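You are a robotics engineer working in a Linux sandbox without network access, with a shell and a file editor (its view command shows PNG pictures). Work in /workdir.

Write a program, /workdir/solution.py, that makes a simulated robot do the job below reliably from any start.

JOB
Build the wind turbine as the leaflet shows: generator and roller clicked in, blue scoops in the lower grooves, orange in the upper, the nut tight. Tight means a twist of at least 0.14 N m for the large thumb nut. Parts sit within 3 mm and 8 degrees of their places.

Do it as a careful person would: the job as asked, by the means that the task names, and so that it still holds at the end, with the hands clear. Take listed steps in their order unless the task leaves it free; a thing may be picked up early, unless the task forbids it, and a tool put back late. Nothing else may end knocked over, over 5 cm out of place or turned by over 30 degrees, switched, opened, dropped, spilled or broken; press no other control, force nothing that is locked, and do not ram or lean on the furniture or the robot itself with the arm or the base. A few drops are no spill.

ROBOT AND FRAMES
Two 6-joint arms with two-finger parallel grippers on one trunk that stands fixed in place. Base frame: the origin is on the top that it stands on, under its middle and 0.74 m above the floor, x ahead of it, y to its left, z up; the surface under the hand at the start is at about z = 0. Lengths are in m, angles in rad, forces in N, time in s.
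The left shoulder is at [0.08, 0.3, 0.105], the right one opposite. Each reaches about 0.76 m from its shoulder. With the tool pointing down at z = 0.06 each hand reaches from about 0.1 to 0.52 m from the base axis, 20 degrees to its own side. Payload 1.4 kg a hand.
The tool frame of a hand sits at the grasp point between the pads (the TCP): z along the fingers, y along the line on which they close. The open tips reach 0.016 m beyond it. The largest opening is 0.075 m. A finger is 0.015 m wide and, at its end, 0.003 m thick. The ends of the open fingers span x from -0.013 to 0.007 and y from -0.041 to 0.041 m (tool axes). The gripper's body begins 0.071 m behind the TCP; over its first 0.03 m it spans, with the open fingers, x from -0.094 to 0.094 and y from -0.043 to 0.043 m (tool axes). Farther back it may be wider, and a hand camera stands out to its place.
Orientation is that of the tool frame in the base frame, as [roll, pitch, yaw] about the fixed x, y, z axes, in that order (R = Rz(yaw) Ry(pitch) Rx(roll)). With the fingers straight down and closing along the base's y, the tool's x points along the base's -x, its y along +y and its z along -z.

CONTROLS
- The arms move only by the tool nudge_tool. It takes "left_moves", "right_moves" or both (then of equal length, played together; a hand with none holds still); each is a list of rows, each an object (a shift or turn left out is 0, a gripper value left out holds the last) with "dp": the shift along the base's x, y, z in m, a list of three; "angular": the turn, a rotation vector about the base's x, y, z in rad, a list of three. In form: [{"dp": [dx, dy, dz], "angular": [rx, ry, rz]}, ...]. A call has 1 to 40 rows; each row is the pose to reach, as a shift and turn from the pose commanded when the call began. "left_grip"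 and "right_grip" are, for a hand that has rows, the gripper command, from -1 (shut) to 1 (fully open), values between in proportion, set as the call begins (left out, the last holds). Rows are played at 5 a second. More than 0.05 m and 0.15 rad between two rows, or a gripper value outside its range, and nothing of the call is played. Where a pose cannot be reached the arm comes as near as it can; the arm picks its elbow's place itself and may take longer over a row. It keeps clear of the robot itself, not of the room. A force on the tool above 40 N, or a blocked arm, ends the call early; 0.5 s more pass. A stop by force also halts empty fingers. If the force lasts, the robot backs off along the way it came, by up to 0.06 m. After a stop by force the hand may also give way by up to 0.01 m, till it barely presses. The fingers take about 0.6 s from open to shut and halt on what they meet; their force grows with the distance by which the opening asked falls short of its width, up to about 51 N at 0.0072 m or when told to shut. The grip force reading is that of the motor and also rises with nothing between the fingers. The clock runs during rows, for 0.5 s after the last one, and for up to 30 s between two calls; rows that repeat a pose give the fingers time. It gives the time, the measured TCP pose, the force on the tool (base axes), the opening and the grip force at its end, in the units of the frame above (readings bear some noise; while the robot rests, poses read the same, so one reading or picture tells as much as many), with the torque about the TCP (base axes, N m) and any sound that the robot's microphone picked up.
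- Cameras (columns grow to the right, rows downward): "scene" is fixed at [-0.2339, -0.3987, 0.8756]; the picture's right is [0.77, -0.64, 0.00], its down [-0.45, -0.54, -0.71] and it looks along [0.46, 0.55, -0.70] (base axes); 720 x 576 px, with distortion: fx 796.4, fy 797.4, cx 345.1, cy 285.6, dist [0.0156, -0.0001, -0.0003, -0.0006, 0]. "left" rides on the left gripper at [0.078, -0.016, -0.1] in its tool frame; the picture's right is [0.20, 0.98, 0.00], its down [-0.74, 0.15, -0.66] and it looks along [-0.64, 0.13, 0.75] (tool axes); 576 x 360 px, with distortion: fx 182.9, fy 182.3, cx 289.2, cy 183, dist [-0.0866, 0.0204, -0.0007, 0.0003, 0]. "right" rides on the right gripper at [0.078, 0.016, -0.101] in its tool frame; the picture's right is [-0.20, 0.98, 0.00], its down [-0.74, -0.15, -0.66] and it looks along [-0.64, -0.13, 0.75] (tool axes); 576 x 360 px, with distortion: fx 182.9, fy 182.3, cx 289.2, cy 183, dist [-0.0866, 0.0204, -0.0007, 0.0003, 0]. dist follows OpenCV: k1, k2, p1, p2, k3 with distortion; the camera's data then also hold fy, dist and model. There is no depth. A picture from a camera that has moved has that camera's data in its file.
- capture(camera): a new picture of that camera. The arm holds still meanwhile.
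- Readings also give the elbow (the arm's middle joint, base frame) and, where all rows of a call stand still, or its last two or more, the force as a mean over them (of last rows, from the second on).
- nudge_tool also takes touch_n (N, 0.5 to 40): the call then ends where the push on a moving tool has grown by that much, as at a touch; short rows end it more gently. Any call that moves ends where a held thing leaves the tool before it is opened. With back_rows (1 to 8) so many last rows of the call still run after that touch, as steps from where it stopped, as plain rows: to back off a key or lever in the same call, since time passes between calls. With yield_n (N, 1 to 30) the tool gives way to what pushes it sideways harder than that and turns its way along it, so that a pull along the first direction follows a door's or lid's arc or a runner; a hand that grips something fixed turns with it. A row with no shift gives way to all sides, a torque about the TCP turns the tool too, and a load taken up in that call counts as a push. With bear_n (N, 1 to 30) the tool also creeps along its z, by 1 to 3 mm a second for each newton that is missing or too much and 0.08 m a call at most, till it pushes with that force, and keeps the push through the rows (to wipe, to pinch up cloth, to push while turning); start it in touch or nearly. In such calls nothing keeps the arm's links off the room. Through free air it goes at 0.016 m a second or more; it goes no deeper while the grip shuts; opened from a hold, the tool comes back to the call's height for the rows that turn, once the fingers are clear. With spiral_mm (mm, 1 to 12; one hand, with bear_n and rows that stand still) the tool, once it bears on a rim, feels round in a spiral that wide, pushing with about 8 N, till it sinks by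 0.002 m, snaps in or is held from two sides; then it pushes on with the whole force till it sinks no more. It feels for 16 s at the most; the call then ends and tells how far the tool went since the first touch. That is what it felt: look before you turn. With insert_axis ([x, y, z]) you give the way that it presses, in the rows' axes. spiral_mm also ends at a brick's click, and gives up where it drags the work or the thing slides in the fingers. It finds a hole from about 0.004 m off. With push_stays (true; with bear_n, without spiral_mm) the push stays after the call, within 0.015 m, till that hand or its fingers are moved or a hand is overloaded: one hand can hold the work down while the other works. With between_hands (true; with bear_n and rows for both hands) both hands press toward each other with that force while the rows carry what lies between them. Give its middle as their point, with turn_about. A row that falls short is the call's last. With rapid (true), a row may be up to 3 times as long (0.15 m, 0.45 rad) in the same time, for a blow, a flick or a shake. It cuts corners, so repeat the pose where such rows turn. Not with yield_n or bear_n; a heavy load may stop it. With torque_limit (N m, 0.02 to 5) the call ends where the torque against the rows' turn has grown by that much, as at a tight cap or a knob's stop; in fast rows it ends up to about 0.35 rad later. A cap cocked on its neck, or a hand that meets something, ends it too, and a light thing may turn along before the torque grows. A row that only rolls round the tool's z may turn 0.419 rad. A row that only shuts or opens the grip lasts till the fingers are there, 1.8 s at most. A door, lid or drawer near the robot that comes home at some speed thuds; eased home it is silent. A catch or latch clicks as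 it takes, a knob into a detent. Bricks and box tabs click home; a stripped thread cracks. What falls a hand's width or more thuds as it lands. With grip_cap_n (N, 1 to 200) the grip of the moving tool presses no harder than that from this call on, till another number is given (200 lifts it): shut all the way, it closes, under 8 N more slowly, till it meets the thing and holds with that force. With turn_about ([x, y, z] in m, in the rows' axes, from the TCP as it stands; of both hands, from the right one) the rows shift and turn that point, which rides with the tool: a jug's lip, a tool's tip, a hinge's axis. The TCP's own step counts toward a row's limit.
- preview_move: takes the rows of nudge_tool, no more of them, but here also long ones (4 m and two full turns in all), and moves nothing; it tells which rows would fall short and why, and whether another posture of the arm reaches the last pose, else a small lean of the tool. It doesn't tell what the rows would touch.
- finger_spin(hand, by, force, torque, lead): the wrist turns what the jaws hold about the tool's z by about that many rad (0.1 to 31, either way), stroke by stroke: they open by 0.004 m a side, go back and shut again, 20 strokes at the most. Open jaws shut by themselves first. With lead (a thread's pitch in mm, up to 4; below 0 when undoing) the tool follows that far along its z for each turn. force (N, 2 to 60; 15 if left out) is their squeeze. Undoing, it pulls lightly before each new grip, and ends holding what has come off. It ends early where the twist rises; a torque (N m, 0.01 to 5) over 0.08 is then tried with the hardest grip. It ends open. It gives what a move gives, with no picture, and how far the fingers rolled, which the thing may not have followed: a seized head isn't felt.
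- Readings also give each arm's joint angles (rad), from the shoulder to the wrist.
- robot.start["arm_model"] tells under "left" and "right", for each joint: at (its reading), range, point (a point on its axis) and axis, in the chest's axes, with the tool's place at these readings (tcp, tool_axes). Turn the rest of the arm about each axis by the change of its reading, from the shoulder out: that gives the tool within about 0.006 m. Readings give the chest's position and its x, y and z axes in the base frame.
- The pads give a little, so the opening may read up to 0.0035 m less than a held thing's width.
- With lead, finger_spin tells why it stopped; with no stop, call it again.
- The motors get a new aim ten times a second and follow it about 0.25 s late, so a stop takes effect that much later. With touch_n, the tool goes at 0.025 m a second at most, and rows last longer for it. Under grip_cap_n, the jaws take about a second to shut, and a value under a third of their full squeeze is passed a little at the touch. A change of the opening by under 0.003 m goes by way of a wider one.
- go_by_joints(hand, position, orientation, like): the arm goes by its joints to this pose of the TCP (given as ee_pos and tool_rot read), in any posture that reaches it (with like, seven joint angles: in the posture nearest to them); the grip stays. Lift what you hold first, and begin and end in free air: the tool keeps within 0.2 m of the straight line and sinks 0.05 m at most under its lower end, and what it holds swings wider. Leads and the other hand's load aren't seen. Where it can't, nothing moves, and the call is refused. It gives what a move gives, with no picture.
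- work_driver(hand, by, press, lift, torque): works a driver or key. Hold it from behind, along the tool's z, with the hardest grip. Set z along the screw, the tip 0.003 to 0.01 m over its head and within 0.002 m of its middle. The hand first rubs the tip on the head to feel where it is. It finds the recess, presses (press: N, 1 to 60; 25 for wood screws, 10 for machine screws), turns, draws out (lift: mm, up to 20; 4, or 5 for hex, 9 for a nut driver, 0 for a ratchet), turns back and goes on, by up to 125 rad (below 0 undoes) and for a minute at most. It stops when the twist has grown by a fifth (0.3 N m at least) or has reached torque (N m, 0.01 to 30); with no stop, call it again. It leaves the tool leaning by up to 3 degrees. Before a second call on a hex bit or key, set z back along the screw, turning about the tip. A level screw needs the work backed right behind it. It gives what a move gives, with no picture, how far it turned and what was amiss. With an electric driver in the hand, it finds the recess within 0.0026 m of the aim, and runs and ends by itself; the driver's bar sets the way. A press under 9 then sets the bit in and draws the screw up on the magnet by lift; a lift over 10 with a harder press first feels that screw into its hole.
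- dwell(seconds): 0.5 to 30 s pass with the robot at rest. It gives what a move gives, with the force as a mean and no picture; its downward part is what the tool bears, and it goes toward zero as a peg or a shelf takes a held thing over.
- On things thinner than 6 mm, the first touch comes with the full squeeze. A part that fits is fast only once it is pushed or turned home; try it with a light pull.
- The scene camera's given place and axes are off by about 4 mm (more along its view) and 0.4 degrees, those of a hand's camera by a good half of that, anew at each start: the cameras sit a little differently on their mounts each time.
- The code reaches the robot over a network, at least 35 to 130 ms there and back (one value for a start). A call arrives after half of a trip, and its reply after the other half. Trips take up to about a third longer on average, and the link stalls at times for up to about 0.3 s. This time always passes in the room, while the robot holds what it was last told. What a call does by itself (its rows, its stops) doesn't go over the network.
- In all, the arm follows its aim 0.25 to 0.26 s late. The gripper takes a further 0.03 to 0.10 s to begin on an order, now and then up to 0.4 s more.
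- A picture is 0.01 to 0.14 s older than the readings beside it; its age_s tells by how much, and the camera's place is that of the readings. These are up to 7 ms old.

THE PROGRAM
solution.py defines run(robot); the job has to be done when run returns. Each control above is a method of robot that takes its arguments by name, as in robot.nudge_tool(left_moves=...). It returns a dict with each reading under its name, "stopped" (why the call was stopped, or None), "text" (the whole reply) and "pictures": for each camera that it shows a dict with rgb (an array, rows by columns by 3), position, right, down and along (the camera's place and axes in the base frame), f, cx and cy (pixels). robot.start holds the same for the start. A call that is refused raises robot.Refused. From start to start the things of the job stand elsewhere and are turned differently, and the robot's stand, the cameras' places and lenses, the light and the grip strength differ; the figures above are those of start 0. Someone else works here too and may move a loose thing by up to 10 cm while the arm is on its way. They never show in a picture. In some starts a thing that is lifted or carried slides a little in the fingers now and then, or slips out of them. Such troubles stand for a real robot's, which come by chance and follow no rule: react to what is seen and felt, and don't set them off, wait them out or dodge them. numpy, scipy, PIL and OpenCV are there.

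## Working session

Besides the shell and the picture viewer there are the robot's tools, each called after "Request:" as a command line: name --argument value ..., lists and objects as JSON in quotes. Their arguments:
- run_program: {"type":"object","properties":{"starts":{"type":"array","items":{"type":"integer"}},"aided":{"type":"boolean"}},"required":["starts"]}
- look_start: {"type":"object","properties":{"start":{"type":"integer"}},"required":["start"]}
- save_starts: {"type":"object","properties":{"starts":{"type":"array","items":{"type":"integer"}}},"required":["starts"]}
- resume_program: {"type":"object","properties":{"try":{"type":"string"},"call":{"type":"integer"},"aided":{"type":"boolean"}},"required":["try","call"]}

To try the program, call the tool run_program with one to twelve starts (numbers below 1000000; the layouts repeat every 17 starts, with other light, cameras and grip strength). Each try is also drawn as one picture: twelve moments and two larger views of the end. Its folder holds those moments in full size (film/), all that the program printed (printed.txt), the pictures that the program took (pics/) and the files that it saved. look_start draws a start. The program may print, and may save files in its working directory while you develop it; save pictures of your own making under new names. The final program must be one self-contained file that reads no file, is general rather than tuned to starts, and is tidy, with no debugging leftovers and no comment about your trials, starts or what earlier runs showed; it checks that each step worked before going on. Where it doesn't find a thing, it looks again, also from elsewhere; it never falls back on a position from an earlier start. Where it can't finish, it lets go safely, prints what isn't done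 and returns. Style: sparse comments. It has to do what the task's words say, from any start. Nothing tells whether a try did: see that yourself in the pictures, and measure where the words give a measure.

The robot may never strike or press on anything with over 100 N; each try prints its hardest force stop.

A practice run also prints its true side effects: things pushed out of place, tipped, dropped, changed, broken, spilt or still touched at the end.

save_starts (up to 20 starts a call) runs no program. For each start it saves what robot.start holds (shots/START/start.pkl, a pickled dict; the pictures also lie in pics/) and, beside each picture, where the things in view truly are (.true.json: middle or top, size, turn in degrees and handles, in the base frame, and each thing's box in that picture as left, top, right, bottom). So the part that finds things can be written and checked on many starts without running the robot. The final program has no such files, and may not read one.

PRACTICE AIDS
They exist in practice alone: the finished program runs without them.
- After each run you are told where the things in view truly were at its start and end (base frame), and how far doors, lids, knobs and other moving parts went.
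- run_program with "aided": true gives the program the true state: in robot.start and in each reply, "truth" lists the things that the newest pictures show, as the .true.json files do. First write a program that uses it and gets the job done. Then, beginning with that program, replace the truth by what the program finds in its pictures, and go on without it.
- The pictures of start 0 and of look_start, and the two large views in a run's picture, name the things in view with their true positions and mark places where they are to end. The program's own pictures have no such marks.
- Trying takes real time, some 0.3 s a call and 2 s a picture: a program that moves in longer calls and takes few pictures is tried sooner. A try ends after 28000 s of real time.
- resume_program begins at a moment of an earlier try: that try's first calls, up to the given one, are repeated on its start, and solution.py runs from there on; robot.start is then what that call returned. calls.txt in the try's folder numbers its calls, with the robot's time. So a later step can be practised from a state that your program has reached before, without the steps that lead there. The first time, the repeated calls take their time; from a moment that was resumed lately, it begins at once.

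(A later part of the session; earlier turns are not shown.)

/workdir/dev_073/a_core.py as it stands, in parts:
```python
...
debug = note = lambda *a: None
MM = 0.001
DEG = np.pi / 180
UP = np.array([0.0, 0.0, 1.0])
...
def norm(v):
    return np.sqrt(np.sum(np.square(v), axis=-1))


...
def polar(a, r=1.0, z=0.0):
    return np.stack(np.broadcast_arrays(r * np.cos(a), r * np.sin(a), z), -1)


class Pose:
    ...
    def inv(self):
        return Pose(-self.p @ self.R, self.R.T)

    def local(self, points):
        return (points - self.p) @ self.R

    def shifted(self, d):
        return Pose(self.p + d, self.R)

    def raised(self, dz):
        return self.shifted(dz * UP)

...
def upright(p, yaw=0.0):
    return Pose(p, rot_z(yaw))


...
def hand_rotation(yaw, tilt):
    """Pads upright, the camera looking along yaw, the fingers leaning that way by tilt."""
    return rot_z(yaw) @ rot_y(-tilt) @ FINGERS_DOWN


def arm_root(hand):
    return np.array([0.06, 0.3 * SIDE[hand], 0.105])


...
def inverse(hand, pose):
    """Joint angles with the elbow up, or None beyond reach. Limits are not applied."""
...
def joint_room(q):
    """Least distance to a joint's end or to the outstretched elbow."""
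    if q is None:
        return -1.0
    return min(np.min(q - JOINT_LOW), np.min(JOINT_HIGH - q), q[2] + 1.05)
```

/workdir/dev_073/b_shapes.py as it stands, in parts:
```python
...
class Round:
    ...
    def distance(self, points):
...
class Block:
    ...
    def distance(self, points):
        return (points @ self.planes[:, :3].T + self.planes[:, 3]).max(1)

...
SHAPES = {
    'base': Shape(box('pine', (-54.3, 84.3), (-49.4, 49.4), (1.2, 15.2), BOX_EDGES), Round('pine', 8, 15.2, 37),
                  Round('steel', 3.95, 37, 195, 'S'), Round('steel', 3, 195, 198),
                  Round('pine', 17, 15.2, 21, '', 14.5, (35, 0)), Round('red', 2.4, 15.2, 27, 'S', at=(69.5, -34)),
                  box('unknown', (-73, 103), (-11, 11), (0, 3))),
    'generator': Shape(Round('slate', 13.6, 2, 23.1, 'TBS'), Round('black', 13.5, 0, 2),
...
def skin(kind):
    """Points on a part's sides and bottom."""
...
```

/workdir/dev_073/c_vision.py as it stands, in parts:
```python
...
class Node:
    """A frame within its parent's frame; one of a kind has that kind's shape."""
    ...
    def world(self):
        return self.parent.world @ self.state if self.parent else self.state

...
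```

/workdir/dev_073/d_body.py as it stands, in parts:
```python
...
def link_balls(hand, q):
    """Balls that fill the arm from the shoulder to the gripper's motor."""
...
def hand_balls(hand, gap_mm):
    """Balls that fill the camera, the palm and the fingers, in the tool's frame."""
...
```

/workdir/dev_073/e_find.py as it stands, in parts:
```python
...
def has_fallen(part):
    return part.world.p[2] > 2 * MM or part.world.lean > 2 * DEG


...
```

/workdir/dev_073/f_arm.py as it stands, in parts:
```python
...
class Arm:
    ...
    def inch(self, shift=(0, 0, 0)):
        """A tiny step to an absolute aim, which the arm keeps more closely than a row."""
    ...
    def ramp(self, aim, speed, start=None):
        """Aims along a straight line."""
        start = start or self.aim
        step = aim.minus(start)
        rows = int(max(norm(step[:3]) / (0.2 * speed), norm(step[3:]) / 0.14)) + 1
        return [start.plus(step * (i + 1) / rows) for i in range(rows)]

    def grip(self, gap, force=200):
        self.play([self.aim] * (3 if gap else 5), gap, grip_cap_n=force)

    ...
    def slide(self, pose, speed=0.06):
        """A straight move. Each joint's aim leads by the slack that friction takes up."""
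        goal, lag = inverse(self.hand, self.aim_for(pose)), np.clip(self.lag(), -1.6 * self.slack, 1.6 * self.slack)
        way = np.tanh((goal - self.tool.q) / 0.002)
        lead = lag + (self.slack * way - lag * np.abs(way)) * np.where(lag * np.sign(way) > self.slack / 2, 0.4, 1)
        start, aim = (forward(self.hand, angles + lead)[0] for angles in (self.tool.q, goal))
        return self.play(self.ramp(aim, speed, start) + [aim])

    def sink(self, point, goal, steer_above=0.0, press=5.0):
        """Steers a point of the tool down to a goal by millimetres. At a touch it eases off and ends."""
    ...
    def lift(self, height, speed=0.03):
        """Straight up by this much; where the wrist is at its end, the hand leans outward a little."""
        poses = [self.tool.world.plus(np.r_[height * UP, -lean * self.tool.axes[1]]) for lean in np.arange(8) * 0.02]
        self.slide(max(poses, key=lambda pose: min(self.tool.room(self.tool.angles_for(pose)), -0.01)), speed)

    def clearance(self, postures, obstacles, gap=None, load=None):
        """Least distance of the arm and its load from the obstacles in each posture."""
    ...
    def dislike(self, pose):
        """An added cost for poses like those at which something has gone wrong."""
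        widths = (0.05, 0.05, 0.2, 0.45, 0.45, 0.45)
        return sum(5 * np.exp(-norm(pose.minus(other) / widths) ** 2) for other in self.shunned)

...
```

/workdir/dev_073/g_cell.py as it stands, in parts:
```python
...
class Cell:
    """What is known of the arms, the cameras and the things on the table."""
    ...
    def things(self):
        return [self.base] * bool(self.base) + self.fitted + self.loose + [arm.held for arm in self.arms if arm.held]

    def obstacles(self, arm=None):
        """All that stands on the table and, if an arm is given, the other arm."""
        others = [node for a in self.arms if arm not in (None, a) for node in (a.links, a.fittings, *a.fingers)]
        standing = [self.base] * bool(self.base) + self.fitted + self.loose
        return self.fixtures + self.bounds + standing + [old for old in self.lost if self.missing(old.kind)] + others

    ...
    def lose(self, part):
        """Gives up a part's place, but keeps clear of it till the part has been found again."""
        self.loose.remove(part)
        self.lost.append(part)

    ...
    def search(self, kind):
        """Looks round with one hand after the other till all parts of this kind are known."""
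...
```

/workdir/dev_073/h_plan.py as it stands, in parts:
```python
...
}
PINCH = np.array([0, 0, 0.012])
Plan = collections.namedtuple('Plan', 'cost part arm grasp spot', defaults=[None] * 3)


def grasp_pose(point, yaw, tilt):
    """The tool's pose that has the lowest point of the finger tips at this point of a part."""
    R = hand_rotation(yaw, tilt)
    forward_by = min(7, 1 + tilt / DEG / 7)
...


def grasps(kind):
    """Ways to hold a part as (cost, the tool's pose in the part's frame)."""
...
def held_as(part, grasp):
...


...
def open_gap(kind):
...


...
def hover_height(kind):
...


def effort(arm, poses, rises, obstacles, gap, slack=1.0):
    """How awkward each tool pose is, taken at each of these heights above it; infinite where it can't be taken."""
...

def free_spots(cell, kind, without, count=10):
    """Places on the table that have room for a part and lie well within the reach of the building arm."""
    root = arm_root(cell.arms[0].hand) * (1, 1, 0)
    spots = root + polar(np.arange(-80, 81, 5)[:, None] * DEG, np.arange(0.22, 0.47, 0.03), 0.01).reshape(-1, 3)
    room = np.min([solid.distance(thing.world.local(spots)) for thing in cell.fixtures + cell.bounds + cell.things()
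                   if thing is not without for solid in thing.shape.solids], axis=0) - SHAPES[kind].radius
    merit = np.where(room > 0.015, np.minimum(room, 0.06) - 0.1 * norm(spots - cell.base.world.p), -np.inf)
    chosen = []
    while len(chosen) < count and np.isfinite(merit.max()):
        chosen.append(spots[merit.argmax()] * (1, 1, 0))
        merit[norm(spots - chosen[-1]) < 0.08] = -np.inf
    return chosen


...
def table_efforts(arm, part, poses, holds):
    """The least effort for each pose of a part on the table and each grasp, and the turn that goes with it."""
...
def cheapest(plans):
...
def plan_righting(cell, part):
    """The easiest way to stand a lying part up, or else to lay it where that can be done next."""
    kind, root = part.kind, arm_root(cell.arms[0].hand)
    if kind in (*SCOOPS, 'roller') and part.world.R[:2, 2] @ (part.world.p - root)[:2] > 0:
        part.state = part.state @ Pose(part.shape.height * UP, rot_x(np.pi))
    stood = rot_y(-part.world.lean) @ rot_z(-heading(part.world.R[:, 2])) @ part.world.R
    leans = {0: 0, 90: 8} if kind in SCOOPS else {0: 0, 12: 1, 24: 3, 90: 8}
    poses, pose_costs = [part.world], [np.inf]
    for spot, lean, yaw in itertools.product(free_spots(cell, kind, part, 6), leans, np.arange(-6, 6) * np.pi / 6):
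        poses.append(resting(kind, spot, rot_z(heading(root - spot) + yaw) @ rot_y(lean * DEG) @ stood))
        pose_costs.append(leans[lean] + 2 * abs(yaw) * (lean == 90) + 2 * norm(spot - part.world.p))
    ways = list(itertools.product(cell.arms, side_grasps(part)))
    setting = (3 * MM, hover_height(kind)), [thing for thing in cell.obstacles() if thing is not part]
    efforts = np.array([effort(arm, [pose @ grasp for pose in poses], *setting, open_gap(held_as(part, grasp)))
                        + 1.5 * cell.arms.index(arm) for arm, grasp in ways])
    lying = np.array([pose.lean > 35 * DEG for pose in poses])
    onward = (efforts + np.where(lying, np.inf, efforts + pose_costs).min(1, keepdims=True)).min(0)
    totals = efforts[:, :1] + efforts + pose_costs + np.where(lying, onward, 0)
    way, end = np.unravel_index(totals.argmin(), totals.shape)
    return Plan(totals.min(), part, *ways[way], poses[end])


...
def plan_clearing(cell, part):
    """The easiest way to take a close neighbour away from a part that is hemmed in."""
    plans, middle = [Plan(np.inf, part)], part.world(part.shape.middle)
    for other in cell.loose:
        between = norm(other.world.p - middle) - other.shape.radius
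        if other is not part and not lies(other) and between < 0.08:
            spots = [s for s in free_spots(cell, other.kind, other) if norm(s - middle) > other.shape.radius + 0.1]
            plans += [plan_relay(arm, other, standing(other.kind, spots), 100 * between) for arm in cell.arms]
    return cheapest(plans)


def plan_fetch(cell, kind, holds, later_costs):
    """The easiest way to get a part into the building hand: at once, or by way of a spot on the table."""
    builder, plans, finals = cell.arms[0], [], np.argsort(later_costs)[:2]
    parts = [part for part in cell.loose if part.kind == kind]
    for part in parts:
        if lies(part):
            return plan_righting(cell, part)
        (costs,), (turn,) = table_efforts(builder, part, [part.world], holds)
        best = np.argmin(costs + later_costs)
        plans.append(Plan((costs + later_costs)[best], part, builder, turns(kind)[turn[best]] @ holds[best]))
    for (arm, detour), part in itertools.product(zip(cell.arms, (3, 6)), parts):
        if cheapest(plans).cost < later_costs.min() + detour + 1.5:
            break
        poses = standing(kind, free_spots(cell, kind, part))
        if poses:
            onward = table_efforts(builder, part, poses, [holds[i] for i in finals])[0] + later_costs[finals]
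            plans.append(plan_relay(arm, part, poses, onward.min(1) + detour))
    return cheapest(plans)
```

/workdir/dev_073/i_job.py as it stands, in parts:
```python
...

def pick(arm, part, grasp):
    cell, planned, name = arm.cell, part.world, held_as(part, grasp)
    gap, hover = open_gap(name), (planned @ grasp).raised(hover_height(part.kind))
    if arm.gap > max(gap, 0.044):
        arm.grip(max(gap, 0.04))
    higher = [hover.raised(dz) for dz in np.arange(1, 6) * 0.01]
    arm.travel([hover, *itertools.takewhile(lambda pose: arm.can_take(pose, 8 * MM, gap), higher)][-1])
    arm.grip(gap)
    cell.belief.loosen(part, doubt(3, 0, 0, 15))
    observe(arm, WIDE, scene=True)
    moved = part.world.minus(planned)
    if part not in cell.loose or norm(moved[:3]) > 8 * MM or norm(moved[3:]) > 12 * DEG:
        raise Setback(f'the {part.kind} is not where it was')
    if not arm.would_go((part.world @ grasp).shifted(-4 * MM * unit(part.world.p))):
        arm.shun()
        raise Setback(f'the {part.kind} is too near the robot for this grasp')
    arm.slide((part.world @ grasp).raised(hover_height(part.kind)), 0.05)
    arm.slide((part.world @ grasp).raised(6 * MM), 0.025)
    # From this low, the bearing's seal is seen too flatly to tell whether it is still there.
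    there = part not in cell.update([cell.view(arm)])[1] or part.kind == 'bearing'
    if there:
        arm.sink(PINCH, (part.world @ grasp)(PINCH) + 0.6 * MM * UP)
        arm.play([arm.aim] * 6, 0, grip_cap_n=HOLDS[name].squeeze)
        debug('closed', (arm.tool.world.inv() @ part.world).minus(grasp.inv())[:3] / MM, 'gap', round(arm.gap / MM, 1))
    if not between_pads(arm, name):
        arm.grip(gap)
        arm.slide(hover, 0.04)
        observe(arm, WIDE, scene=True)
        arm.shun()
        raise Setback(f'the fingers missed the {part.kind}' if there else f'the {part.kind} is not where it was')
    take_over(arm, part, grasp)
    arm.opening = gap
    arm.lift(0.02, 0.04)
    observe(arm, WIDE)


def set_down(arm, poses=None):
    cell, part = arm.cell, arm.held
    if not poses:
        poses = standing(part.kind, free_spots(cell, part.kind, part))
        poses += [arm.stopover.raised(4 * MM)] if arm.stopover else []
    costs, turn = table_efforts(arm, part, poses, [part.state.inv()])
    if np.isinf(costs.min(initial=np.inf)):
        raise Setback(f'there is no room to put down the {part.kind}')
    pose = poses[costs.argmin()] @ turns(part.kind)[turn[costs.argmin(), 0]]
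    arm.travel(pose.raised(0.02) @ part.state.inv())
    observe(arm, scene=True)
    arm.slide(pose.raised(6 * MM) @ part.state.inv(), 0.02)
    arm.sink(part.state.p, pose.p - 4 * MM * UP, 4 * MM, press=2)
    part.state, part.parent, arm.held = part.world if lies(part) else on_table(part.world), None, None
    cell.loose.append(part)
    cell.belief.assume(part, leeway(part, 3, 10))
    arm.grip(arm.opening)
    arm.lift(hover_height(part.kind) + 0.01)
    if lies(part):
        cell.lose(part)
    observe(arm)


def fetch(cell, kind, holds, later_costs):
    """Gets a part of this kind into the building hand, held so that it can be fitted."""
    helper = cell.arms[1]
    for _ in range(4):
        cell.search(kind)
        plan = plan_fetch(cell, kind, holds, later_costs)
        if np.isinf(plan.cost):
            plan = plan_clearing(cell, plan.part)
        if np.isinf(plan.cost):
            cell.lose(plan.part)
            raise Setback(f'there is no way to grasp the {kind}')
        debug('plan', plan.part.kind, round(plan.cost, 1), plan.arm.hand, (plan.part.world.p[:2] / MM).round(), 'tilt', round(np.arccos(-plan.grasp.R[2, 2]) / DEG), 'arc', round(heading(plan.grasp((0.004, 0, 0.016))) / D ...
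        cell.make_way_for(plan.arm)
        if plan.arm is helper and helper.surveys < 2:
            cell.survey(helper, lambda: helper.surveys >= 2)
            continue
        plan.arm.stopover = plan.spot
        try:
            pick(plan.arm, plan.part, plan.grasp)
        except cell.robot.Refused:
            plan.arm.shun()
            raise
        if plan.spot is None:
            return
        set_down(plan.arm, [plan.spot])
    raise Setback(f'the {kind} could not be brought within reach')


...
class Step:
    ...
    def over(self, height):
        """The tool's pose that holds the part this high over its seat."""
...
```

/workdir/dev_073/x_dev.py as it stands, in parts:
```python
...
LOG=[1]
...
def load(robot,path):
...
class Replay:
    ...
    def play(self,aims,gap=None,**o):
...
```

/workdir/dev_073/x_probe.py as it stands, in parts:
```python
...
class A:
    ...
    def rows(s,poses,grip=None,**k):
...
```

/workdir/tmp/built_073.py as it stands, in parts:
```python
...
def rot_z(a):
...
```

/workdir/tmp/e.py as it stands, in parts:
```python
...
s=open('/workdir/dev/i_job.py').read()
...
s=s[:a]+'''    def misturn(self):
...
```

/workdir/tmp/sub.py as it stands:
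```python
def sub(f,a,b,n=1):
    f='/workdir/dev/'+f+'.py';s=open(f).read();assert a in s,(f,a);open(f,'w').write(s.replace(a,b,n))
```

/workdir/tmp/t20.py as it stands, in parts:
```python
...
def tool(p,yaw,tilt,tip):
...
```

```bash
cd /workdir && cat > solution.py <<'E'
import sys,pickle,time
sys.path.insert(0, '/workdir/dev')
from x_dev import *
def run(robot):
    cell=Cell(robot);rng=np.random.default_rng(1);out=[];t0=time.time()
    left,right=cell.arms
    root=arm_root('left')*(1,1,0)
    while len(out)<420 and time.time()-t0<420:
        arm=left if len(out)%3 else right
        b=rng.uniform(-100,70)*DEG;z=rng.choice([.002,.01,.03,.05,.07])
        if arm is left: yaw=b+rng.uniform(-125,125)*DEG;tilt=rng.choice([0,0,10,20,30,45])*DEG
        else: b=rng.uniform(-100,0)*DEG;yaw=(83+rng.uniform(-100,100))*DEG;tilt=rng.choice([20,30,45,55])*DEG
        poses=[grasp_pose(root+polar(b,r,z),yaw,tilt) for r in np.arange(.215,.06,-.004)]
        ok=[joint_room(inverse(arm.hand,p))>0.01 for p in poses]
        poses=[p for p,o in zip(poses,ok) if o]
        if len(poses)<8: continue
        free=arm.clearance([inverse(arm.hand,p) for p in poses],cell.obstacles(arm))
        if free.min()>.015 or free[0]<.005: continue
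        via=Pose((.33,.3 if arm is left else -.05,.15),hand_rotation(0 if arm is left else .7,.2))
        try: r=robot.preview_move(**arm.rows([via]+poses))
        except robot.Refused as e: print(e);continue
        out.append((arm.hand,b,yaw,tilt,[(p.p,p.R) for p in poses],r['text']))
    pickle.dump((out,{k:v for k,v in robot.start.items() if k!='pictures'}),open('probe.pkl','wb'));print(len(out),time.time()-t0)
    for o in out[:4]: print(o[-1][:500])
E
```

```text
(no output)
```

Request:
resume_program --try "075_start6048" --call 180

```text
start 6048: the program crashed; ended at 240 s after 0 calls; force stops 0; side effects: none; picture: runs/078_start6048/film.png
truly, at the start (base frame, m): ball bearing middle [0.393, 0.048, 0.004], turned -120.0 degrees; drive wheel middle [0.162, 0.321, 0.007], turned 36.0 degrees; rotor plate middle [0.416, 0.316, 0.028], turned -100.0 degrees; blue scoop middle [0.12, -0.093, 0.026], turned -34.0 degrees; blue scoop middle [0.315, 0.289, 0.026], turned 88.0 degrees; blue scoop middle [0.397, -0.071, 0.026], turned 16.0 degrees; rotor plate middle [0.463, 0.159, 0.028], turned 149.0 degrees; orange scoop middle [0.493, -0.142, 0.026], turned 133.0 degrees; orange scoop middle [0.249, -0.022, 0.026], turned 80.0 degrees; orange scoop middle [0.311, 0.003, 0.026], turned -64.0 degrees; rotor disc middle [0.45, 0.509, 0.007], turned -24.0 degrees; generator middle [0.221, 0.129, 0.018], turned 176.0 degrees; drive roller middle [0.338, -0.074, 0.006], turned -144.0 degrees; large thumb nut middle [0.241, 0.251, 0.008], turned -105.0 degrees; axle keeper middle [0.395, -0.32, 0.005], turned -90.0 degrees; axle keeper middle [0.395, -0.26, 0.005], turned -90.0 degrees
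truly, at the end (base frame, m): ball bearing middle [0.345, 0.175, 0.041], turned -120.0 degrees; drive wheel middle [0.132, 0.245, 0.007], turned 35.0 degrees; rotor plate middle [0.416, 0.316, 0.028], turned -100.0 degrees; blue scoop middle [0.12, -0.093, 0.026], turned -34.0 degrees; blue scoop middle [0.315, 0.289, 0.026], turned 88.0 degrees; blue scoop middle [0.397, -0.071, 0.026], turned 16.0 degrees; rotor plate middle [0.463, 0.159, 0.028], turned 149.0 degrees; orange scoop middle [0.493, -0.142, 0.026], turned 133.0 degrees; orange scoop middle [0.249, -0.022, 0.026], turned 80.0 degrees; orange scoop middle [0.311, 0.003, 0.026], turned -64.0 degrees; rotor disc middle [0.45, 0.509, 0.007], turned -24.0 degrees; generator middle [0.345, 0.14, 0.034], turned 175.0 degrees; drive roller middle [0.345, 0.14, 0.048], turned 155.0 degrees; large thumb nut middle [0.241, 0.251, 0.008], turned -105.0 degrees; roof panel middle [0.485, -0.688, 0.014], turned -90.0 degrees; buggy chassis middle [0.455, -0.51, 0.028], turned -90.0 degrees
Traceback (most recent call last):
  File "solution.py", line 5, in run
    cell=Cell(robot);rng=np.random.default_rng(1);out=[];t0=time.time()
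  File "/workdir/dev/g_cell.py", line 16, in __init__
    self.scene_camera = Node(camera_pose(robot.start['pictures']['scene']))
                                         ~~~~~~~~~~~~~~~~~~~~~~~^^^^^^^^^
KeyError: 'scene'
```

```bash
cd /workdir && cp solution.py stub_probe.py; cp tmp/built_073.py solution.py; cat tmp/e2.py | head -5 | cut -c1-200
```

```text
from sub import sub
sub('h_plan','''    'lying scoop': Hold(36, 36, 20, (), ()),
''','''    'scoop across': Hold(36, 36, 20, (), ()),
    'scoop endwise': Hold(52, 26, 20, (), ()),
''')
```

```bash
cd /workdir && sed -i "s/    cell=Cell(robot);rng/    robot.start['pictures']=robot.capture(camera='scene')['pictures'];cell=Cell(robot);rng/" stub_probe.py && cp stub_probe.py solution.py
```

```text
(no output)
```

Request:
resume_program --try "075_start6048" --call 180

```text
start 6048: the program ran to its end; ended at 278 s after 421 calls; force stops 0; side effects: none; picture: runs/079_start6048/film.png
truly, at the start (base frame, m): ball bearing middle [0.393, 0.048, 0.004], turned -120.0 degrees; drive wheel middle [0.162, 0.321, 0.007], turned 36.0 degrees; rotor plate middle [0.416, 0.316, 0.028], turned -100.0 degrees; blue scoop middle [0.12, -0.093, 0.026], turned -34.0 degrees; blue scoop middle [0.315, 0.289, 0.026], turned 88.0 degrees; blue scoop middle [0.397, -0.071, 0.026], turned 16.0 degrees; rotor plate middle [0.463, 0.159, 0.028], turned 149.0 degrees; orange scoop middle [0.493, -0.142, 0.026], turned 133.0 degrees; orange scoop middle [0.249, -0.022, 0.026], turned 80.0 degrees; orange scoop middle [0.311, 0.003, 0.026], turned -64.0 degrees; rotor disc middle [0.45, 0.509, 0.007], turned -24.0 degrees; generator middle [0.221, 0.129, 0.018], turned 176.0 degrees; drive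 roller middle [0.338, -0.074, 0.006], turned -144.0 degrees; large thumb nut middle [0.241, 0.251, 0.008], turned -105.0 degrees; axle keeper middle [0.395, -0.32, 0.005], turned -90.0 degrees; axle keeper middle [0.395, -0.26, 0.005], turned -90.0 degrees
truly, at the end (base frame, m): ball bearing middle [0.345, 0.175, 0.041], turned -120.0 degrees; drive wheel middle [0.132, 0.245, 0.007], turned 35.0 degrees; rotor plate middle [0.416, 0.316, 0.028], turned -100.0 degrees; blue scoop middle [0.12, -0.093, 0.026], turned -34.0 degrees; blue scoop middle [0.315, 0.289, 0.026], turned 88.0 degrees; blue scoop middle [0.397, -0.071, 0.026], turned 16.0 degrees; rotor plate middle [0.463, 0.159, 0.028], turned 149.0 degrees; orange scoop middle [0.493, -0.142, 0.026], turned 133.0 degrees; orange scoop middle [0.249, -0.022, 0.026], turned 80.0 degrees; orange scoop middle [0.311, 0.003, 0.026], turned -64.0 degrees; rotor disc middle [0.45, 0.509, 0.007], turned -24.0 degrees; generator middle [0.345, 0.14, 0.034], turned 175.0 degrees; drive roller middle [0.345, 0.14, 0.048], turned 155.0 degrees; large thumb nut middle [0.241, 0.251, 0.008], turned -105.0 degrees; roof panel middle [0.485, -0.688, 0.014], turned -90.0 degrees; buggy chassis middle [0.455, -0.51, 0.028], turned -90.0 degrees
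420 176.551616191864
right hand would fall short: row 2, 3, 4, 5, 6, 7, 8, 9, 10, 11, 12, 13, 14, 15, 16, 17, 18 (row 2: joint 4 at its end (1 is at the shoulder); short by 0.226 m and 3.072 rad; no clear posture reaches the last pose from here; it does with the tool turned by [0.157, -0.017, -0.209] rad about the base axes)
left hand would fall short: row 27, 28, 29, 30, 31, 32, 33, 34, 35, 36, 37, 38, 39, 40 (row 27: the arm would meet the robot's body; short by 0.004 m and 0.0 rad; no clear posture reaches the last pose from here)
left hand would fall short: row 29, 30, 31, 32, 33, 34, 35, 36, 37, 38, 39, 40 (row 29: the arm would meet the robot's body; short by 0.006 m and 0.0 rad; no clear posture reaches the last pose from here)
right hand would fall short: row 18, 19, 20, 21, 22, 23, 24, 25, 26, 27, 28, 29, 30, 31, 32 (row 18: the arm would meet the robot's body; short by 0.004 m and 0.0 rad; no clear posture reaches the last pose from here)
```

```bash
cd /workdir && cp tmp/built_073.py solution.py
```

```text
(no output)
```

```bash
cd /workdir && cat > tmp/p1.py <<'E'
import sys,re,pickle,collections
sys.path.insert(0,'/workdir/dev')
from x_dev import *
out,start=pickle.load(open('runs/079_start6048/probe.pkl','rb'))
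why=collections.Counter();D=[]
for hand,b,yaw,tilt,poses,text in out:
    m=re.search(r'\(row (\d+): ([^;]*);',text);poses=[Pose(*p) for p in poses]
    why[hand,m and m[2],m and int(m[1])<=2]+=1
    if not m: D+=[(hand,p,0) for p in poses[::-3][:3]]
    elif 'body' in m[2] and int(m[1])>2:
        k=int(m[1])-2;D+=[(hand,poses[k],1),(hand,poses[k-1],0)]
if __name__=='__main__':
    print(why)
    rows=[]
    for hand,p,bad in D:
        if not bad: continue
        q=inverse(hand,p);c,r=hand_balls(hand,72 if hand=='left' else 75);c=p(c);l,lr=link_balls(hand,q)
        own=np.linalg.norm(c[:,None]-l[:7],axis=2)-r[:,None]-lr[:7]+.005
        fx=np.min([s.distance(c) for k in('trunk','trunk margin') for s in SHAPES[k].solids],0)-r
        i,j=np.unravel_index(own.argmin(),own.shape)
        rows.append((hand,min(own.min(),fx.min())*1e3,'own' if own.min()<fx.min() else 'fx',(i if own.min()<fx.min() else fx.argmin()),j,own.min()*1e3,fx.min()*1e3,p))
    g=collections.defaultdict(list)
    for r in rows:
        i=r[3];part='cam' if i==0 else 'stalk' if i<11 else 'palm' if i<26 else 'slide' if i<36 else 'tip' if i<60 else 'finger'
        g[r[0],r[2],part,(r[4] if r[2]=='own' else '')].append(r[1])
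    for k,v in sorted(g.items(),key=str): print(k,len(v),np.percentile(v,[0,25,50,75,100]).round(1))
E
python3 tmp/p1.py
```

```text
Counter({('left', "the arm would meet the robot's body", False): 247, ('right', 'joint 4 at its end (1 is at the shoulder)', True): 45, ('right', "the arm would meet the robot's body", False): 42, ('right', 'the arm would meet the other arm', False): 39, ('left', 'joint 6 at its end (1 is at the shoulder)', True): 26, ('right', None, None): 12, ('left', None, None): 4, ('right', 'joint 4, 6 at its end (1 is at the shoulder)', True): 1, ('left', 'joint 4, 6 at its end (1 is at the shoulder)', True): 1, ('left', 'joint 4 at its end (1 is at the shoulder)', True): 1, ('right', "the arm would meet the robot's body", True): 1, ('left', "the arm would meet the robot's body", True): 1})
('left', 'fx', 'cam', '') 4 [-14.3 -14.  -10.7  -7.2  -6.5]
('left', 'fx', 'finger', '') 20 [-16.   -5.7  -3.4  -0.8   5.9]
('left', 'fx', 'slide', '') 1 [3.7 3.7 3.7 3.7 3.7]
('left', 'fx', 'tip', '') 20 [-15.5  -8.3  -6.   -3.6   1.8]
('left', 'own', 'cam', np.int64(0)) 67 [-14.4 -10.2  -7.3  -3.1   7.7]
('left', 'own', 'cam', np.int64(1)) 8 [-4.7 -0.7  0.7  2.1  8.6]
('left', 'own', 'cam', np.int64(2)) 3 [-6.1 -2.9  0.2  1.7  3.1]
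('left', 'own', 'finger', np.int64(0)) 58 [-9.2 -4.9 -3.1 -1.3  6.3]
('left', 'own', 'palm', np.int64(0)) 9 [-13.9  -6.9  -5.9  -4.9   2.3]
('left', 'own', 'slide', np.int64(0)) 57 [-8.9 -1.8 -0.2  1.4  3.4]
('right', 'fx', 'cam', '') 5 [-12.3 -12.1 -11.2  -4.9  -0.9]
('right', 'fx', 'finger', '') 12 [-7.4 -3.  -0.5  1.7  4. ]
('right', 'fx', 'tip', '') 25 [-17.   -9.9  -5.6  -2.8   0.4]
```

```bash
cd /workdir; cmp solution.py tmp/built_073.py && echo same; diff -rq dev dev_073 | grep -v pycache; cat > tmp/p2.py <<'E'
import sys;sys.path.insert(0,'tmp')
from p1 import *
R=[]
for hand,p,bad in D:
    if not bad or hand!='left': continue
    q=inverse(hand,p);c,r=hand_balls(hand,72);c=p(c);l,lr=link_balls(hand,q)
    own=np.linalg.norm(c[:,None]-l[:7],axis=2)-r[:,None]-lr[:7]+.005
    fx=np.min([s.distance(c) for k in('trunk','trunk margin') for s in SHAPES[k].solids],0)-r
    i,j=np.unravel_index(own.argmin(),own.shape)
    if i==0 and own.min()<fx.min(): R.append((own.min()*1e3,j,*((c[0]-arm_root(hand))*1e3),*(rot_z(-q[0])@(c[0]-arm_root(hand))*1e3)[:2],q[5]/DEG,q[1]/DEG))
np.set_printoptions(suppress=True,linewidth=200)
print(np.array(sorted(R))[np.r_[0:50:6,50:len(R)]].round().astype(int))
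E
python3 tmp/p2.py
```

```text
same
[[-14   0  32 -65  16  72   0  -8 -17]
 [-12   0  44 -56  24  71  -1  -7 -10]
 [-11   0   9  71  15  60  39 -34 -38]
 [-10   0  60  46  17  74  17 -18 -25]
 [ -9   0  56  31  35  53  36 -32 -40]
 [ -8   0  68   7  37  68  -3  -8 -27]
 [ -7   0  73  24  24  76 -11  -3  -9]
 [ -6   0 -52 -49  -3  40 -60  23 -39]
 [ -4   0 -60 -42  -3  38 -62  25 -40]
 [ -4   0 -16 -65  24  30 -59  19 -24]
 [ -4   1  -8 -46  56  33 -34   7 -31]
 [ -4   0  73   6  17  43 -59  23 -38]
 [ -3   0  46  54  24  39  59 -34 -22]
 [ -1   0  69  23  16  35  64 -40 -31]
 [ -1   0  20 -59  52  58 -23   2 -16]
 [ -1   0 -24 -69 -11  30 -67  28 -43]
 [  0   0  26  55  56  60  -3  -7 -23]
 [  0   2  27  23  92  19  30 -21 -28]
 [  0   1  23 -34  76  41  -9  -4 -28]
 [  1   1  38 -34  72  46 -24   2 -20]
 [  1   1  39  14  76  37  18 -17 -29]
 [  1   0 -30 -65  17  22 -68  28 -46]
 [  1   0  60  15  56  61 -11  -3 -23]
 [  1   0  59  26  52  59  26 -19 -16]
 [  1   0  65  19  52  67   8 -11 -14]
 [  2   0  66  -3  52  62 -23   2 -15]
 [  2   1  43  -8  76  44  -2  -8 -27]
 [  2   0  51 -54  17  27 -69  29 -45]
 [  2   0 -35  70  15  42  66 -57 -47]
 [  3   0  62  27  52  62 -26   4 -15]
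 [  3   2   8  38  92  19  34 -23 -28]
 [  3   0  40  43  56  45  38 -27 -28]
 [  4   1  36  42  72  47  28 -20 -20]
 [  4   0  27  61  52  56  37 -24 -17]
 [  4   0  -8  63  52  45  45 -28 -21]
 [  8   0  -7  55  57  21  51 -37 -42]
 [  9   1  -9  56  72  33  46 -28 -25]]
```

```bash
cd /workdir && cat > tmp/p3.py <<'E'
import sys;sys.path.insert(0,'/workdir/dev')
from x_dev import *
LOG[0]=0
class R: start={};Refused=Exception
cell=load(R,'076_start6048/state_s3');cell.loose=[];cell.lost=[]
kinds=sys.argv[1].split(',');step=.0125
xs=np.arange(.0,.19,step);ys=np.arange(-.1,.48,step)
for kind in kinds:
    print(kind,'rows x %.3f..%.3f, cols y %.2f..%.2f'%(xs[-1],xs[0],ys[-1],ys[0]))
    for x in xs[::-1]:
        row=''
        for y in ys[::-1]:
            part=Node(upright((x,y,0),np.random.uniform(0,6.3)),None,kind)
            pts=part.world(skin(kind))
            if min(s.distance(pts).min() for s in SHAPES['trunk'].solids)<.002: row+='#';continue
            holds=[g for c,g in grasps(kind)];ch='X'
            for arm,c in zip(cell.arms,'.r'):
                if any(np.isfinite(table_efforts(arm,part,[part.world],[h])[0].min()) for h in holds): ch=c;break
            row+=ch
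        print('%.3f'%x,row,flush=True)
E
(timeout 560 python3 tmp/p3.py wheel,plate,disc,generator > tmp/m1.txt & timeout 560 python3 tmp/p3.py nut,roller,bearing,blue > tmp/m2.txt; wait); paste tmp/m1.txt tmp/m2.txt
```

```text
wheel rows x 0.188..0.000, cols y 0.47..-0.10	nut rows x 0.188..0.000, cols y 0.47..-0.10
0.188 ...............................................	0.188 ...............................................
0.175 ...............................................	0.175 ...............................................
0.163 ...............................................	0.163 ...............................................
0.150 ..........XXXXX................................	0.150 ...............................................
0.138 .........XXXXXXXXXX............................	0.138 ..........XXXXXXXX.............................
0.125 ......##################.......................	0.125 .......XXXXXXXXXXXXX...........................
0.113 ....#####################......................	0.113 .....##################........................
0.100 ....#####################......................	0.100 ....X###################r......................
0.088 ...X#####################......................	0.088 ...XX###################X......................
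0.075 ...X#####################r..........#####......	0.075 ...XX###################Xr.....................
0.062 ...X#####################r........#########....	0.062 ...XX###################XX..........#####r.....
0.050 ...X#####################X.......###########...	0.050 ...XX###################XX........X#######Xr...
0.038 ....#####################r.......###########...	0.038 ...XX###################XX.......X#########Xr..
0.025 ....#####################r......#############..	0.025 ....X###################Xr......X###########X..
0.013 ....#####################.......#############r.	0.013 .....###################r........###########X..
0.000 ....#####################.......#############..	0.000 ........XXXXX###XXXXXX...........###########r..
plate rows x 0.188..0.000, cols y 0.47..-0.10	roller rows x 0.188..0.000, cols y 0.47..-0.10
0.188 ...............................................	0.188 ...............................................
0.175 ...............................................	0.175 ...............................................
0.163 ...............................................	0.163 ...............................................
0.150 .....###################.......................	0.150 ...............................................
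0.138 ...######################......................	0.138 ..........Xrrrrrrr.............................
0.125 ...#######################.....................	0.125 ........XXXXXXXXXXXX...........................
0.113 ..#########################....................	0.113 .....XXXXXXXXX#XXXXXXXXr.......................
0.100 ..#########################.........######.....	0.100 ....XX#################Xr......................
0.088 ..#########################.......#########....	0.088 ...XXX#################XX......................
0.075 ..#########################.....#############..	0.075 ...XXX#################XXX.....................
0.062 ..#########################.....#############..	0.062 ...XXX#################XXX..........XXXXXr.....
0.050 ..#########################....###############.	0.050 ...XXX#################XXX........XX#####Xrr...
0.038 ..#########################....################	0.038 ....XX#################XXX.......XX#######XX...
0.025 ..#########################...#################	0.025 ....XX#################XX.......XX#########Xr..
0.013 ..#########################...#################	0.013 .....X#################Xr........X#########Xr..
0.000 ..#########################...#################	0.000 .......XXXXXXXXXXXXXXXX..........X#########Xr..
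disc rows x 0.188..0.000, cols y 0.47..-0.10	bearing rows x 0.188..0.000, cols y 0.47..-0.10
0.188 ...............................................	0.188 ...............................................
0.175 ...............................................	0.175 ...............................................
0.163 ...............................................	0.163 ...............................................
0.150 .....###################.......................	0.150 ...............................................
0.138 ...#######################.....................	0.138 ..........XXXXXXXX.............................
0.125 ...#######################.....................	0.125 .......XXXXXXXXXXXXX...........................
0.113 ..#########################....................	0.113 .....X####X######X##X##........................
0.100 ..#########################........######......	0.100 ....X###################X......................
0.088 ..#########################.......#########....	0.088 ...XX###################X......................
0.075 ..#########################.....#############..	0.075 ...XX###################XX.....................
0.062 ..#########################.....#############..	0.062 ...XX###################XX..........X###Xr.....
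0.050 ..#########################....###############.	0.050 ...XX###################XX.........#######Xr...
0.038 ..#########################...################.	0.038 ....X###################XX.......X#########X...
0.025 ..#########################...#################	0.025 ....X###################X.......XX#########XX..
0.013 ..#########################...#################	0.013 .....##################Xr........###########X..
0.000 ..#########################...#################	0.000 ........XXXXXXXXXXXXXXr..........###########r..
generator rows x 0.188..0.000, cols y 0.47..-0.10	blue rows x 0.188..0.000, cols y 0.47..-0.10
0.188 ...............................................	0.188 ...............................................
0.175 ...............................................	0.175 ...............................................
0.163 ...............................................	0.163 ...............................................
0.150 ...............................................	0.150 .............r.................................
0.138 ..........XXXXXXXX.............................	0.138 ........Xr...r.rr..............................
0.125 ........XXXXXXXXXXX............................	0.125 .......X..XXXXXXrXX............................
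0.113 .....X#################........................	0.113 .....##.#.###r##########.......................
0.100 ....X###################.......................	0.100 ....X##################.r......................
0.088 ...XX###################X......................	0.088 ....X###################.......................
0.075 ...XX###################Xr.....................	0.075 ...X.##################XX......................
0.062 ...XX###################XX..........#####rr....	0.062 ....X###################X...........#.#.#r.....
0.050 ...XX###################XX.........#######rr...	0.050 .....###################Xr........######X##....
0.038 ....X###################Xr........#########X...	0.038 .....###################.r........########.....
0.025 ....X###################Xr......X###########X..	0.025 .....###################r........###########...
0.013 .....###################r........###########r..	0.013 .....###X######r#r##X###r........###########...
0.000 ........XXXXXX#XXXXXXXX..........###########r..	0.000 ......X..XrrX#r#rXXXrX...........###########rr.
```

```bash
cd /workdir && cat > tmp/e9.py <<'E'
from sub import sub
sub('h_plan','''PINCH = np.array([0, 0, 0.012])
Plan = collections.namedtuple('Plan', 'cost part arm grasp spot', defaults=[None] * 3)
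''','''# Where the shut finger tips may bear on a part to drag it: radius and height (mm).
DRAGS = {'generator': (9, 23), 'roller': (0, 12), 'bearing': (0, 8), 'wheel': (18, 9), 'nut': (0, 15)}
PINCH = np.array([0, 0, 0.012])
Plan = collections.namedtuple('Plan', 'cost part arm grasp spot dragged', defaults=[None] * 4)
''')
sub('h_plan','''def free_spots(cell, kind, without, count=10):
    """Places on the table that have room for a part and lie well within the reach of the building arm."""
    root = arm_root(cell.arms[0].hand) * (1, 1, 0)
    spots = root + polar(np.arange(-80, 81, 5)[:, None] * DEG, np.arange(0.22, 0.47, 0.03), 0.01).reshape(-1, 3)
    room = np.min([solid.distance(thing.world.local(spots)) for thing in cell.fixtures + cell.bounds + cell.things()
                   if thing is not without for solid in thing.shape.solids], axis=0) - SHAPES[kind].radius
''','''def room_at(cell, part, spots):
    """How far the part would stand from all else on each of these spots."""
    return np.min([solid.distance(thing.world.local(spots)) for thing in cell.fixtures + cell.bounds + cell.things()
                   if thing is not part for solid in thing.shape.solids], axis=0) - part.shape.radius


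def free_spots(cell, part, count=10):
    """Places on the table that have room for a part and lie well within the reach of the building arm."""
    root = arm_root(cell.arms[0].hand) * (1, 1, 0)
    spots = root + polar(np.arange(-80, 81, 5)[:, None] * DEG, np.arange(0.22, 0.47, 0.03), 0.01).reshape(-1, 3)
    room = room_at(cell, part, spots)
''')
sub('h_plan','free_spots(cell, kind, part, 6)','free_spots(cell, part, 6)')
sub('h_plan','free_spots(cell, other.kind, other)','free_spots(cell, other)')
sub('h_plan','free_spots(cell, kind, part))','free_spots(cell, part))')
sub('i_job','free_spots(cell, part.kind, part)','free_spots(cell, part)')
sub('h_plan','''def plan_fetch(cell''','''def plan_dragging(cell, part):
    """The easiest way to draw a part that the fingers can't get round to where it has more room."""
    if part.kind not in DRAGS or has_fallen(part):
        return Plan(np.inf, part)
    ways, (radius, height) = polar(np.arange(24) * np.pi / 12, 1), DRAGS[part.kind]
    rooms = np.array([room_at(cell, part, part.world.p + 0.01 * UP + far * ways) for far in (0, 0.015, 0.03, 0.045)])
    gains = np.where(rooms.min(0) >= np.minimum(rooms[0], 3 * MM), rooms[-1] - rooms[0], 0)
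    if gains.max() < 5 * MM:
        return Plan(np.inf, part)
    way, obstacles = ways[gains.argmax()], [thing for thing in cell.obstacles() if thing is not part]
    # A tall part that is pressed near its leading edge tips over.
    points = [point for point in np.unique(radius * ways[::3], axis=0) if point @ way < part.shape.radius / MM - height / 2]
    poses = [grasp_pose(part.world.p + (point + height * UP) * MM, yaw * DEG, tilt * DEG)
             for point in points for yaw in range(0, 360, 20) for tilt in (0, 25, 45)]
    costs = np.array([sum(effort(arm, [pose.shifted(far * way) for pose in poses], (0, hover_height(part.kind)), obstacles, 0)
                          for far in (0, 0.02, 0.045)) for arm in cell.arms])
    arm, pose = np.unravel_index(costs.argmin(), costs.shape)
    return Plan(costs.min(), part, cell.arms[arm], part.world.inv() @ poses[pose], part.world.shifted(0.045 * way), True)


def plan_fetch(cell''')
sub('i_job','''def pick(arm, part, grasp):
    cell, planned, name = arm.cell, part.world, held_as(part, grasp)
    gap, hover = open_gap(name), (planned @ grasp).raised(hover_height(part.kind))
''','''def reach_for(arm, part, grasp, gap):
    """Brings the fingers close over a part that is still where it was planned for."""
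    cell, planned, hover = arm.cell, part.world, (part.world @ grasp).raised(hover_height(part.kind))
''')
sub('i_job','''    arm.slide((part.world @ grasp).raised(6 * MM), 0.025)
    # From this low''','''    arm.slide((part.world @ grasp).raised(6 * MM), 0.025)


def drag(arm, part, touch, spot):
    """Draws a part along the table under the shut finger tips."""
    arm.grip(0, 10)
    reach_for(arm, part, touch, 0)
    arm.sink(PINCH, (part.world @ touch)(PINCH) - 5 * MM * UP, 6 * MM, press=2)
    debug('touch', arm.force, (arm.tool.world.p - (part.world @ touch).p) / MM)
    arm.play(arm.ramp(arm.aim.shifted(spot.p - part.world.p), 0.015), bear_n=2, insert_axis=[0, 0, -1])
    debug('dragged', arm.force, (arm.tool.world.p - (part.world @ touch).p) / MM)
    arm.aim = arm.reading
    arm.inch()
    arm.cell.lose(part)
    arm.lift(hover_height(part.kind) + 0.01)


def pick(arm, part, grasp):
    cell, name = arm.cell, held_as(part, grasp)
    gap, hover = open_gap(name), (part.world @ grasp).raised(hover_height(part.kind))
    reach_for(arm, part, grasp, gap)
    # From this low''')
sub('i_job','''        if np.isinf(plan.cost):
            plan = plan_clearing(cell, plan.part)
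''','''        if np.isinf(plan.cost) or plan.arm.dislike(plan.part.world @ plan.grasp) > 7:
            plan = cheapest([plan, plan_clearing(cell, plan.part), plan_dragging(cell, plan.part)])
''')
sub('i_job','''        plan.arm.stopover = plan.spot
''','''        if plan.dragged:
            drag(plan.arm, plan.part, plan.grasp, plan.spot)
            continue
        plan.arm.stopover = plan.spot
''')
E
PYTHONPATH=tmp python3 tmp/e9.py && cat > tmp/p4.py <<'E'
import sys;sys.path.insert(0,'/workdir/dev')
from x_dev import *
LOG[0]=0
class R: start={};Refused=Exception
cell=load(R,'076_start6048/state_s3');cell.loose=[];cell.lost=[]
kinds=sys.argv[1].split(',');step=.0125
xs=np.arange(.0,.16,step);ys=np.arange(-.1,.48,step)
for kind in kinds:
    print(kind,SHAPES[kind].radius);T=[]
    for x in xs[::-1]:
        row=''
        for y in ys[::-1]:
            part=Node(upright((x,y,0),np.random.uniform(0,6.3)),None,kind)
            pts=part.world(skin(kind))
            if min(s.distance(pts).min() for s in SHAPES['trunk'].solids)<.002: row+='#';continue
            holds=[g for c,g in grasps(kind)];ch='X'
            for arm,c in zip(cell.arms,'..'):
                if any(np.isfinite(table_efforts(arm,part,[part.world],[h])[0].min()) for h in holds): ch=c;break
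            if ch=='X':
                t=time.time();p=plan_dragging(cell,part);T.append(time.time()-t)
                if np.isfinite(p.cost): ch=p.arm.hand[0]
            row+=ch
        print('%.3f'%x,row,flush=True)
    print('time',round(max(T),1))
E
(timeout 560 python3 tmp/p4.py wheel,generator,nut > tmp/m1.txt & timeout 560 python3 tmp/p4.py roller,bearing > tmp/m2.txt; wait); paste tmp/m1.txt tmp/m2.txt; cp stub_6048.py solution.py
```

```text
wheel 0.027899999999999998	roller 0.0067
0.150 ..........llrrrr...............................	0.150 ...............................................
0.138 .........lllrrrrrrr............................	0.138 ...........l...................................
0.125 .....###################.......................	0.125 .......lllXXXXrrrrrr...........................
0.113 ....#####################......................	0.113 .....lXXXXXXXX#XXXXXXXX........................
0.100 ....#####################......................	0.100 ....lX#################X.......................
0.088 ...l#####################......................	0.088 ...lXX#################XX......................
0.075 ...l#####################...........#####......	0.075 ...lXX#################XX......................
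0.062 ...l#####################.........#########....	0.062 ...lXX#################XXl..........XXXXX......
0.050 ...l#####################r.......###########...	0.050 ...lXX#################XXr.........X#####Xl....
0.038 ....#####################........###########...	0.038 ....XX#################XXr.......rX#######Xl...
0.025 ....#####################.......#############..	0.025 ....XX#################XX.......rX#########Xr..
0.013 ....#####################.......#############..	0.013 .....X#################X.........X#########X...
0.000 .....###################........#############..	0.000 .......XXXXXXXXXXXXXXX...........X#########X...
time 1.2	time 0.2
generator 0.0136	bearing 0.011
0.150 ...............................................	0.150 ...............................................
0.138 ..........llrrrrrr.............................	0.138 ..........llrrrrrrr............................
0.125 ........lllXrrrrrrr............................	0.125 .......lllXXXXrrrrrr...........................
0.113 .....l##################.......................	0.113 .....l###############X#........................
0.100 ....l###################.......................	0.100 ....l###################.......................
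0.088 ...lX###################X......................	0.088 ...lX###################X......................
0.075 ...lX###################X......................	0.075 ...lX###################X......................
0.062 ...lX###################Xr..........#####......	0.062 ...lX###################Xr..........X###X......
0.050 ....X###################Xl.........#######.....	0.050 ...lX###################Xr.........#######.....
0.038 ....X###################Xr.......r#########l...	0.038 ....X###################Xr.......r#########r...
0.025 .....###################X.......r###########r..	0.025 ....X###################X.......rX#########Xl..
0.013 .....##################X.........###########...	0.013 .....###################.........###########...
0.000 ........XXXXXX#XXXXXrXr..........###########...	0.000 ........XXXXXXXXXXXXXX...........###########...
time 0.9	time 0.2
nut 0.0145	
0.150 ...............................................	
0.138 ..........llrrrrrr.............................	
0.125 ........llXXXrrrrrrr...........................	
0.113 .....##################........................	
0.100 ....l###################.......................	
0.088 ...lX###################X......................	
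0.075 ...lX###################Xr.....................	
0.062 ...lX###################Xl..........#####......	
0.050 ...lX###################Xr.........#######l....	
0.038 ....X###################Xr.......r#########l...	
0.025 .....###################X.......r###########r..	
0.013 .....###################........r###########r..	
0.000 ........XXXXXX#XXXXXXXr..........###########...	
time 0.2	
```

Request:
resume_program --try "075_start6048" --call 157 --aided true

```text
start 6048: the program ran to its end; ended at 898 s after 612 calls; force stops 0; side effects: none; picture: runs/080_start6048/film.png
truly, at the start (base frame, m): ball bearing middle [0.393, 0.048, 0.004], turned -120.0 degrees; drive wheel middle [0.162, 0.321, 0.007], turned 36.0 degrees; rotor plate middle [0.416, 0.316, 0.028], turned -100.0 degrees; blue scoop middle [0.12, -0.093, 0.026], turned -34.0 degrees; blue scoop middle [0.315, 0.289, 0.026], turned 88.0 degrees; blue scoop middle [0.397, -0.071, 0.026], turned 16.0 degrees; rotor plate middle [0.463, 0.159, 0.028], turned 149.0 degrees; orange scoop middle [0.493, -0.142, 0.026], turned 133.0 degrees; orange scoop middle [0.249, -0.022, 0.026], turned 80.0 degrees; orange scoop middle [0.311, 0.003, 0.026], turned -64.0 degrees; rotor disc middle [0.45, 0.509, 0.007], turned -24.0 degrees; generator middle [0.221, 0.129, 0.018], turned 176.0 degrees; drive roller middle [0.338, -0.074, 0.006], turned -144.0 degrees; large thumb nut middle [0.241, 0.251, 0.008], turned -105.0 degrees; axle keeper middle [0.395, -0.32, 0.005], turned -90.0 degrees; axle keeper middle [0.395, -0.26, 0.005], turned -90.0 degrees
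truly, at the end (base frame, m): drive wheel middle [0.345, 0.175, 0.051], turned -12.0 degrees; rotor plate middle [0.416, 0.316, 0.028], turned -100.0 degrees; blue scoop middle [0.12, -0.093, 0.026], turned -34.0 degrees; blue scoop middle [0.315, 0.289, 0.026], turned 88.0 degrees; blue scoop middle [0.397, -0.071, 0.026], turned 16.0 degrees; rotor plate middle [0.463, 0.159, 0.028], turned 149.0 degrees; orange scoop middle [0.493, -0.142, 0.026], turned 133.0 degrees; orange scoop middle [0.249, -0.022, 0.026], turned 80.0 degrees; orange scoop middle [0.311, 0.003, 0.026], turned -64.0 degrees; rotor disc middle [0.45, 0.509, 0.007], turned -24.0 degrees; generator middle [0.345, 0.14, 0.034], turned 175.0 degrees; drive roller middle [0.345, 0.14, 0.048], turned 155.0 degrees; large thumb nut middle [0.241, 0.251, 0.008], turned -105.0 degrees; roof panel middle [0.485, -0.688, 0.014], turned -90.0 degrees; buggy chassis middle [0.455, -0.51, 0.028], turned -90.0 degrees; axle keeper middle [0.395, -0.32, 0.005], turned -90.0 degrees
Trying again: the wheel is not where it was.
  [164 t194.0] left hand out of reach, approached as far as the arm can: row 17 (row 17: t
Trying again: the left arm stopped short.
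  [166 t198.0] left hand out of reach, approached as far as the arm can: row 2 (row 2: the
Trying again: the left arm stopped short.
Trying again: the wheel could not be brought within reach.
Trying again: the wheel could not be brought within reach.
Trying again: the wheel could not be brought within reach.
Trying again: the wheel could not be brought within reach.
Trying again: the wheel could not be brought within reach.
Trying again: the wheel is too near the robot for this grasp.
real 597 clicks 2
tries w
```

```bash
cd /workdir && cp tmp/built_073.py solution.py; cut -c1-200 runs/080*/v.txt | head -40
```

```text
plan wheel 6.3 left [166. 319.] tilt 0 arc -36 spot [289. 461.   0.]
  [162 t186.3] look (1385, 1475) 0.9s ODD wheel(33.8 73.5 -0.5)
  [162] found wheel [135. 243.   0.] (3.3 -1.7 -0.5)
Trying again: the wheel is not where it was.
plan wheel 7.6 left [135. 243.] tilt 0 arc -84 spot [178.  46.   0.]
  [164 t194.0] left hand out of reach, approached as far as the arm can: row 17 (row 17: the arm would meet the robot's body; short by 0.006 m and 0.035 rad)
Trying again: the left arm stopped short.
plan wheel 12.5 left [135. 243.] tilt 0 arc -84 spot [178.  46.   0.]
  [166 t198.0] left hand out of reach, approached as far as the arm can: row 2 (row 2: the arm would meet the robot's body; short by 0.004 m and 0.017 rad)
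Trying again: the left arm stopped short.
plan wheel 1.4 right [135. 243.] tilt 45 arc 96 spot [174. 221.   0.]
plan wheel 1.4 right [135. 243.] tilt 45 arc 96 spot [174. 220.   0.]
  [179 t227.5] every row is in reach
   sink 1.1 1.7 0.3 2.1 4.0 4.0
touch [-1.8 -8.4  1.4] [-0.3   2.97  0.37]
dragged [-1.7  8.2  2.6] [28.88 -7.48 -8.96]
  [193] found wheel [136. 246.  -0.] (3.1 -1.3 -0.5)
plan wheel 1.4 right [136. 246.] tilt 45 arc 96 spot [175. 223.  -0.]
  [199 t251.9] every row is in reach
   sink 0.6 0.0 1.9 2.3 3.0 3.5 3.6
touch [-1.7 -9.2  0.6] [-0.34  2.61 -1.01]
dragged [-1.6  8.3  2.9] [ 27.78  -8.01 -10.31]
  [214] found wheel [136. 248.  -0.] (3.4 -1.3 -0.5)
plan wheel 1.4 right [136. 248.] tilt 45 arc 96 spot [175. 225.  -0.]
  [220 t276.7] every row is in reach
   sink -0.3 -0.5 2.1 3.4 3.0 3.4 4.2 3.3 5.3
touch [-1.4 -8.5  0. ] [ 0.46  2.28 -1.38]
dragged [-3.5  7.5  4.2] [ 26.8   -7.65 -11.17]
Trying again: the wheel could not be brought within reach.
  [237] found wheel [136. 249.  -0.] (3 -1.9 -0.5)
plan wheel 1.4 right [136. 249.] tilt 45 arc 96 spot [175. 272.  -0.]
  [243 t303.9] every row is in reach
   sink 2.3 1.9 1.4 2.7 2.4 3.1 3.3 4.5
touch [-2.3 -8.3  0.5] [ 0.34  3.26 -0.22]
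dragged [ -4.3 -10.3   0.8] [ 36.76  27.78 -10.22]
  [259] found wheel [135. 250.  -0.] (2 -1.9 -0.5)
plan wheel 1.5 right [135. 250.] tilt 45 arc 96 spot [174. 273.  -0.]
  [265 t330.2] every row is in reach
   sink 2.9 2.1 1.5 0.8 2.9 2.8 2.2 3.2 3.1
touch [-1.4 -9.5  0.8] [ 0.21  4.33 -1.39]
```

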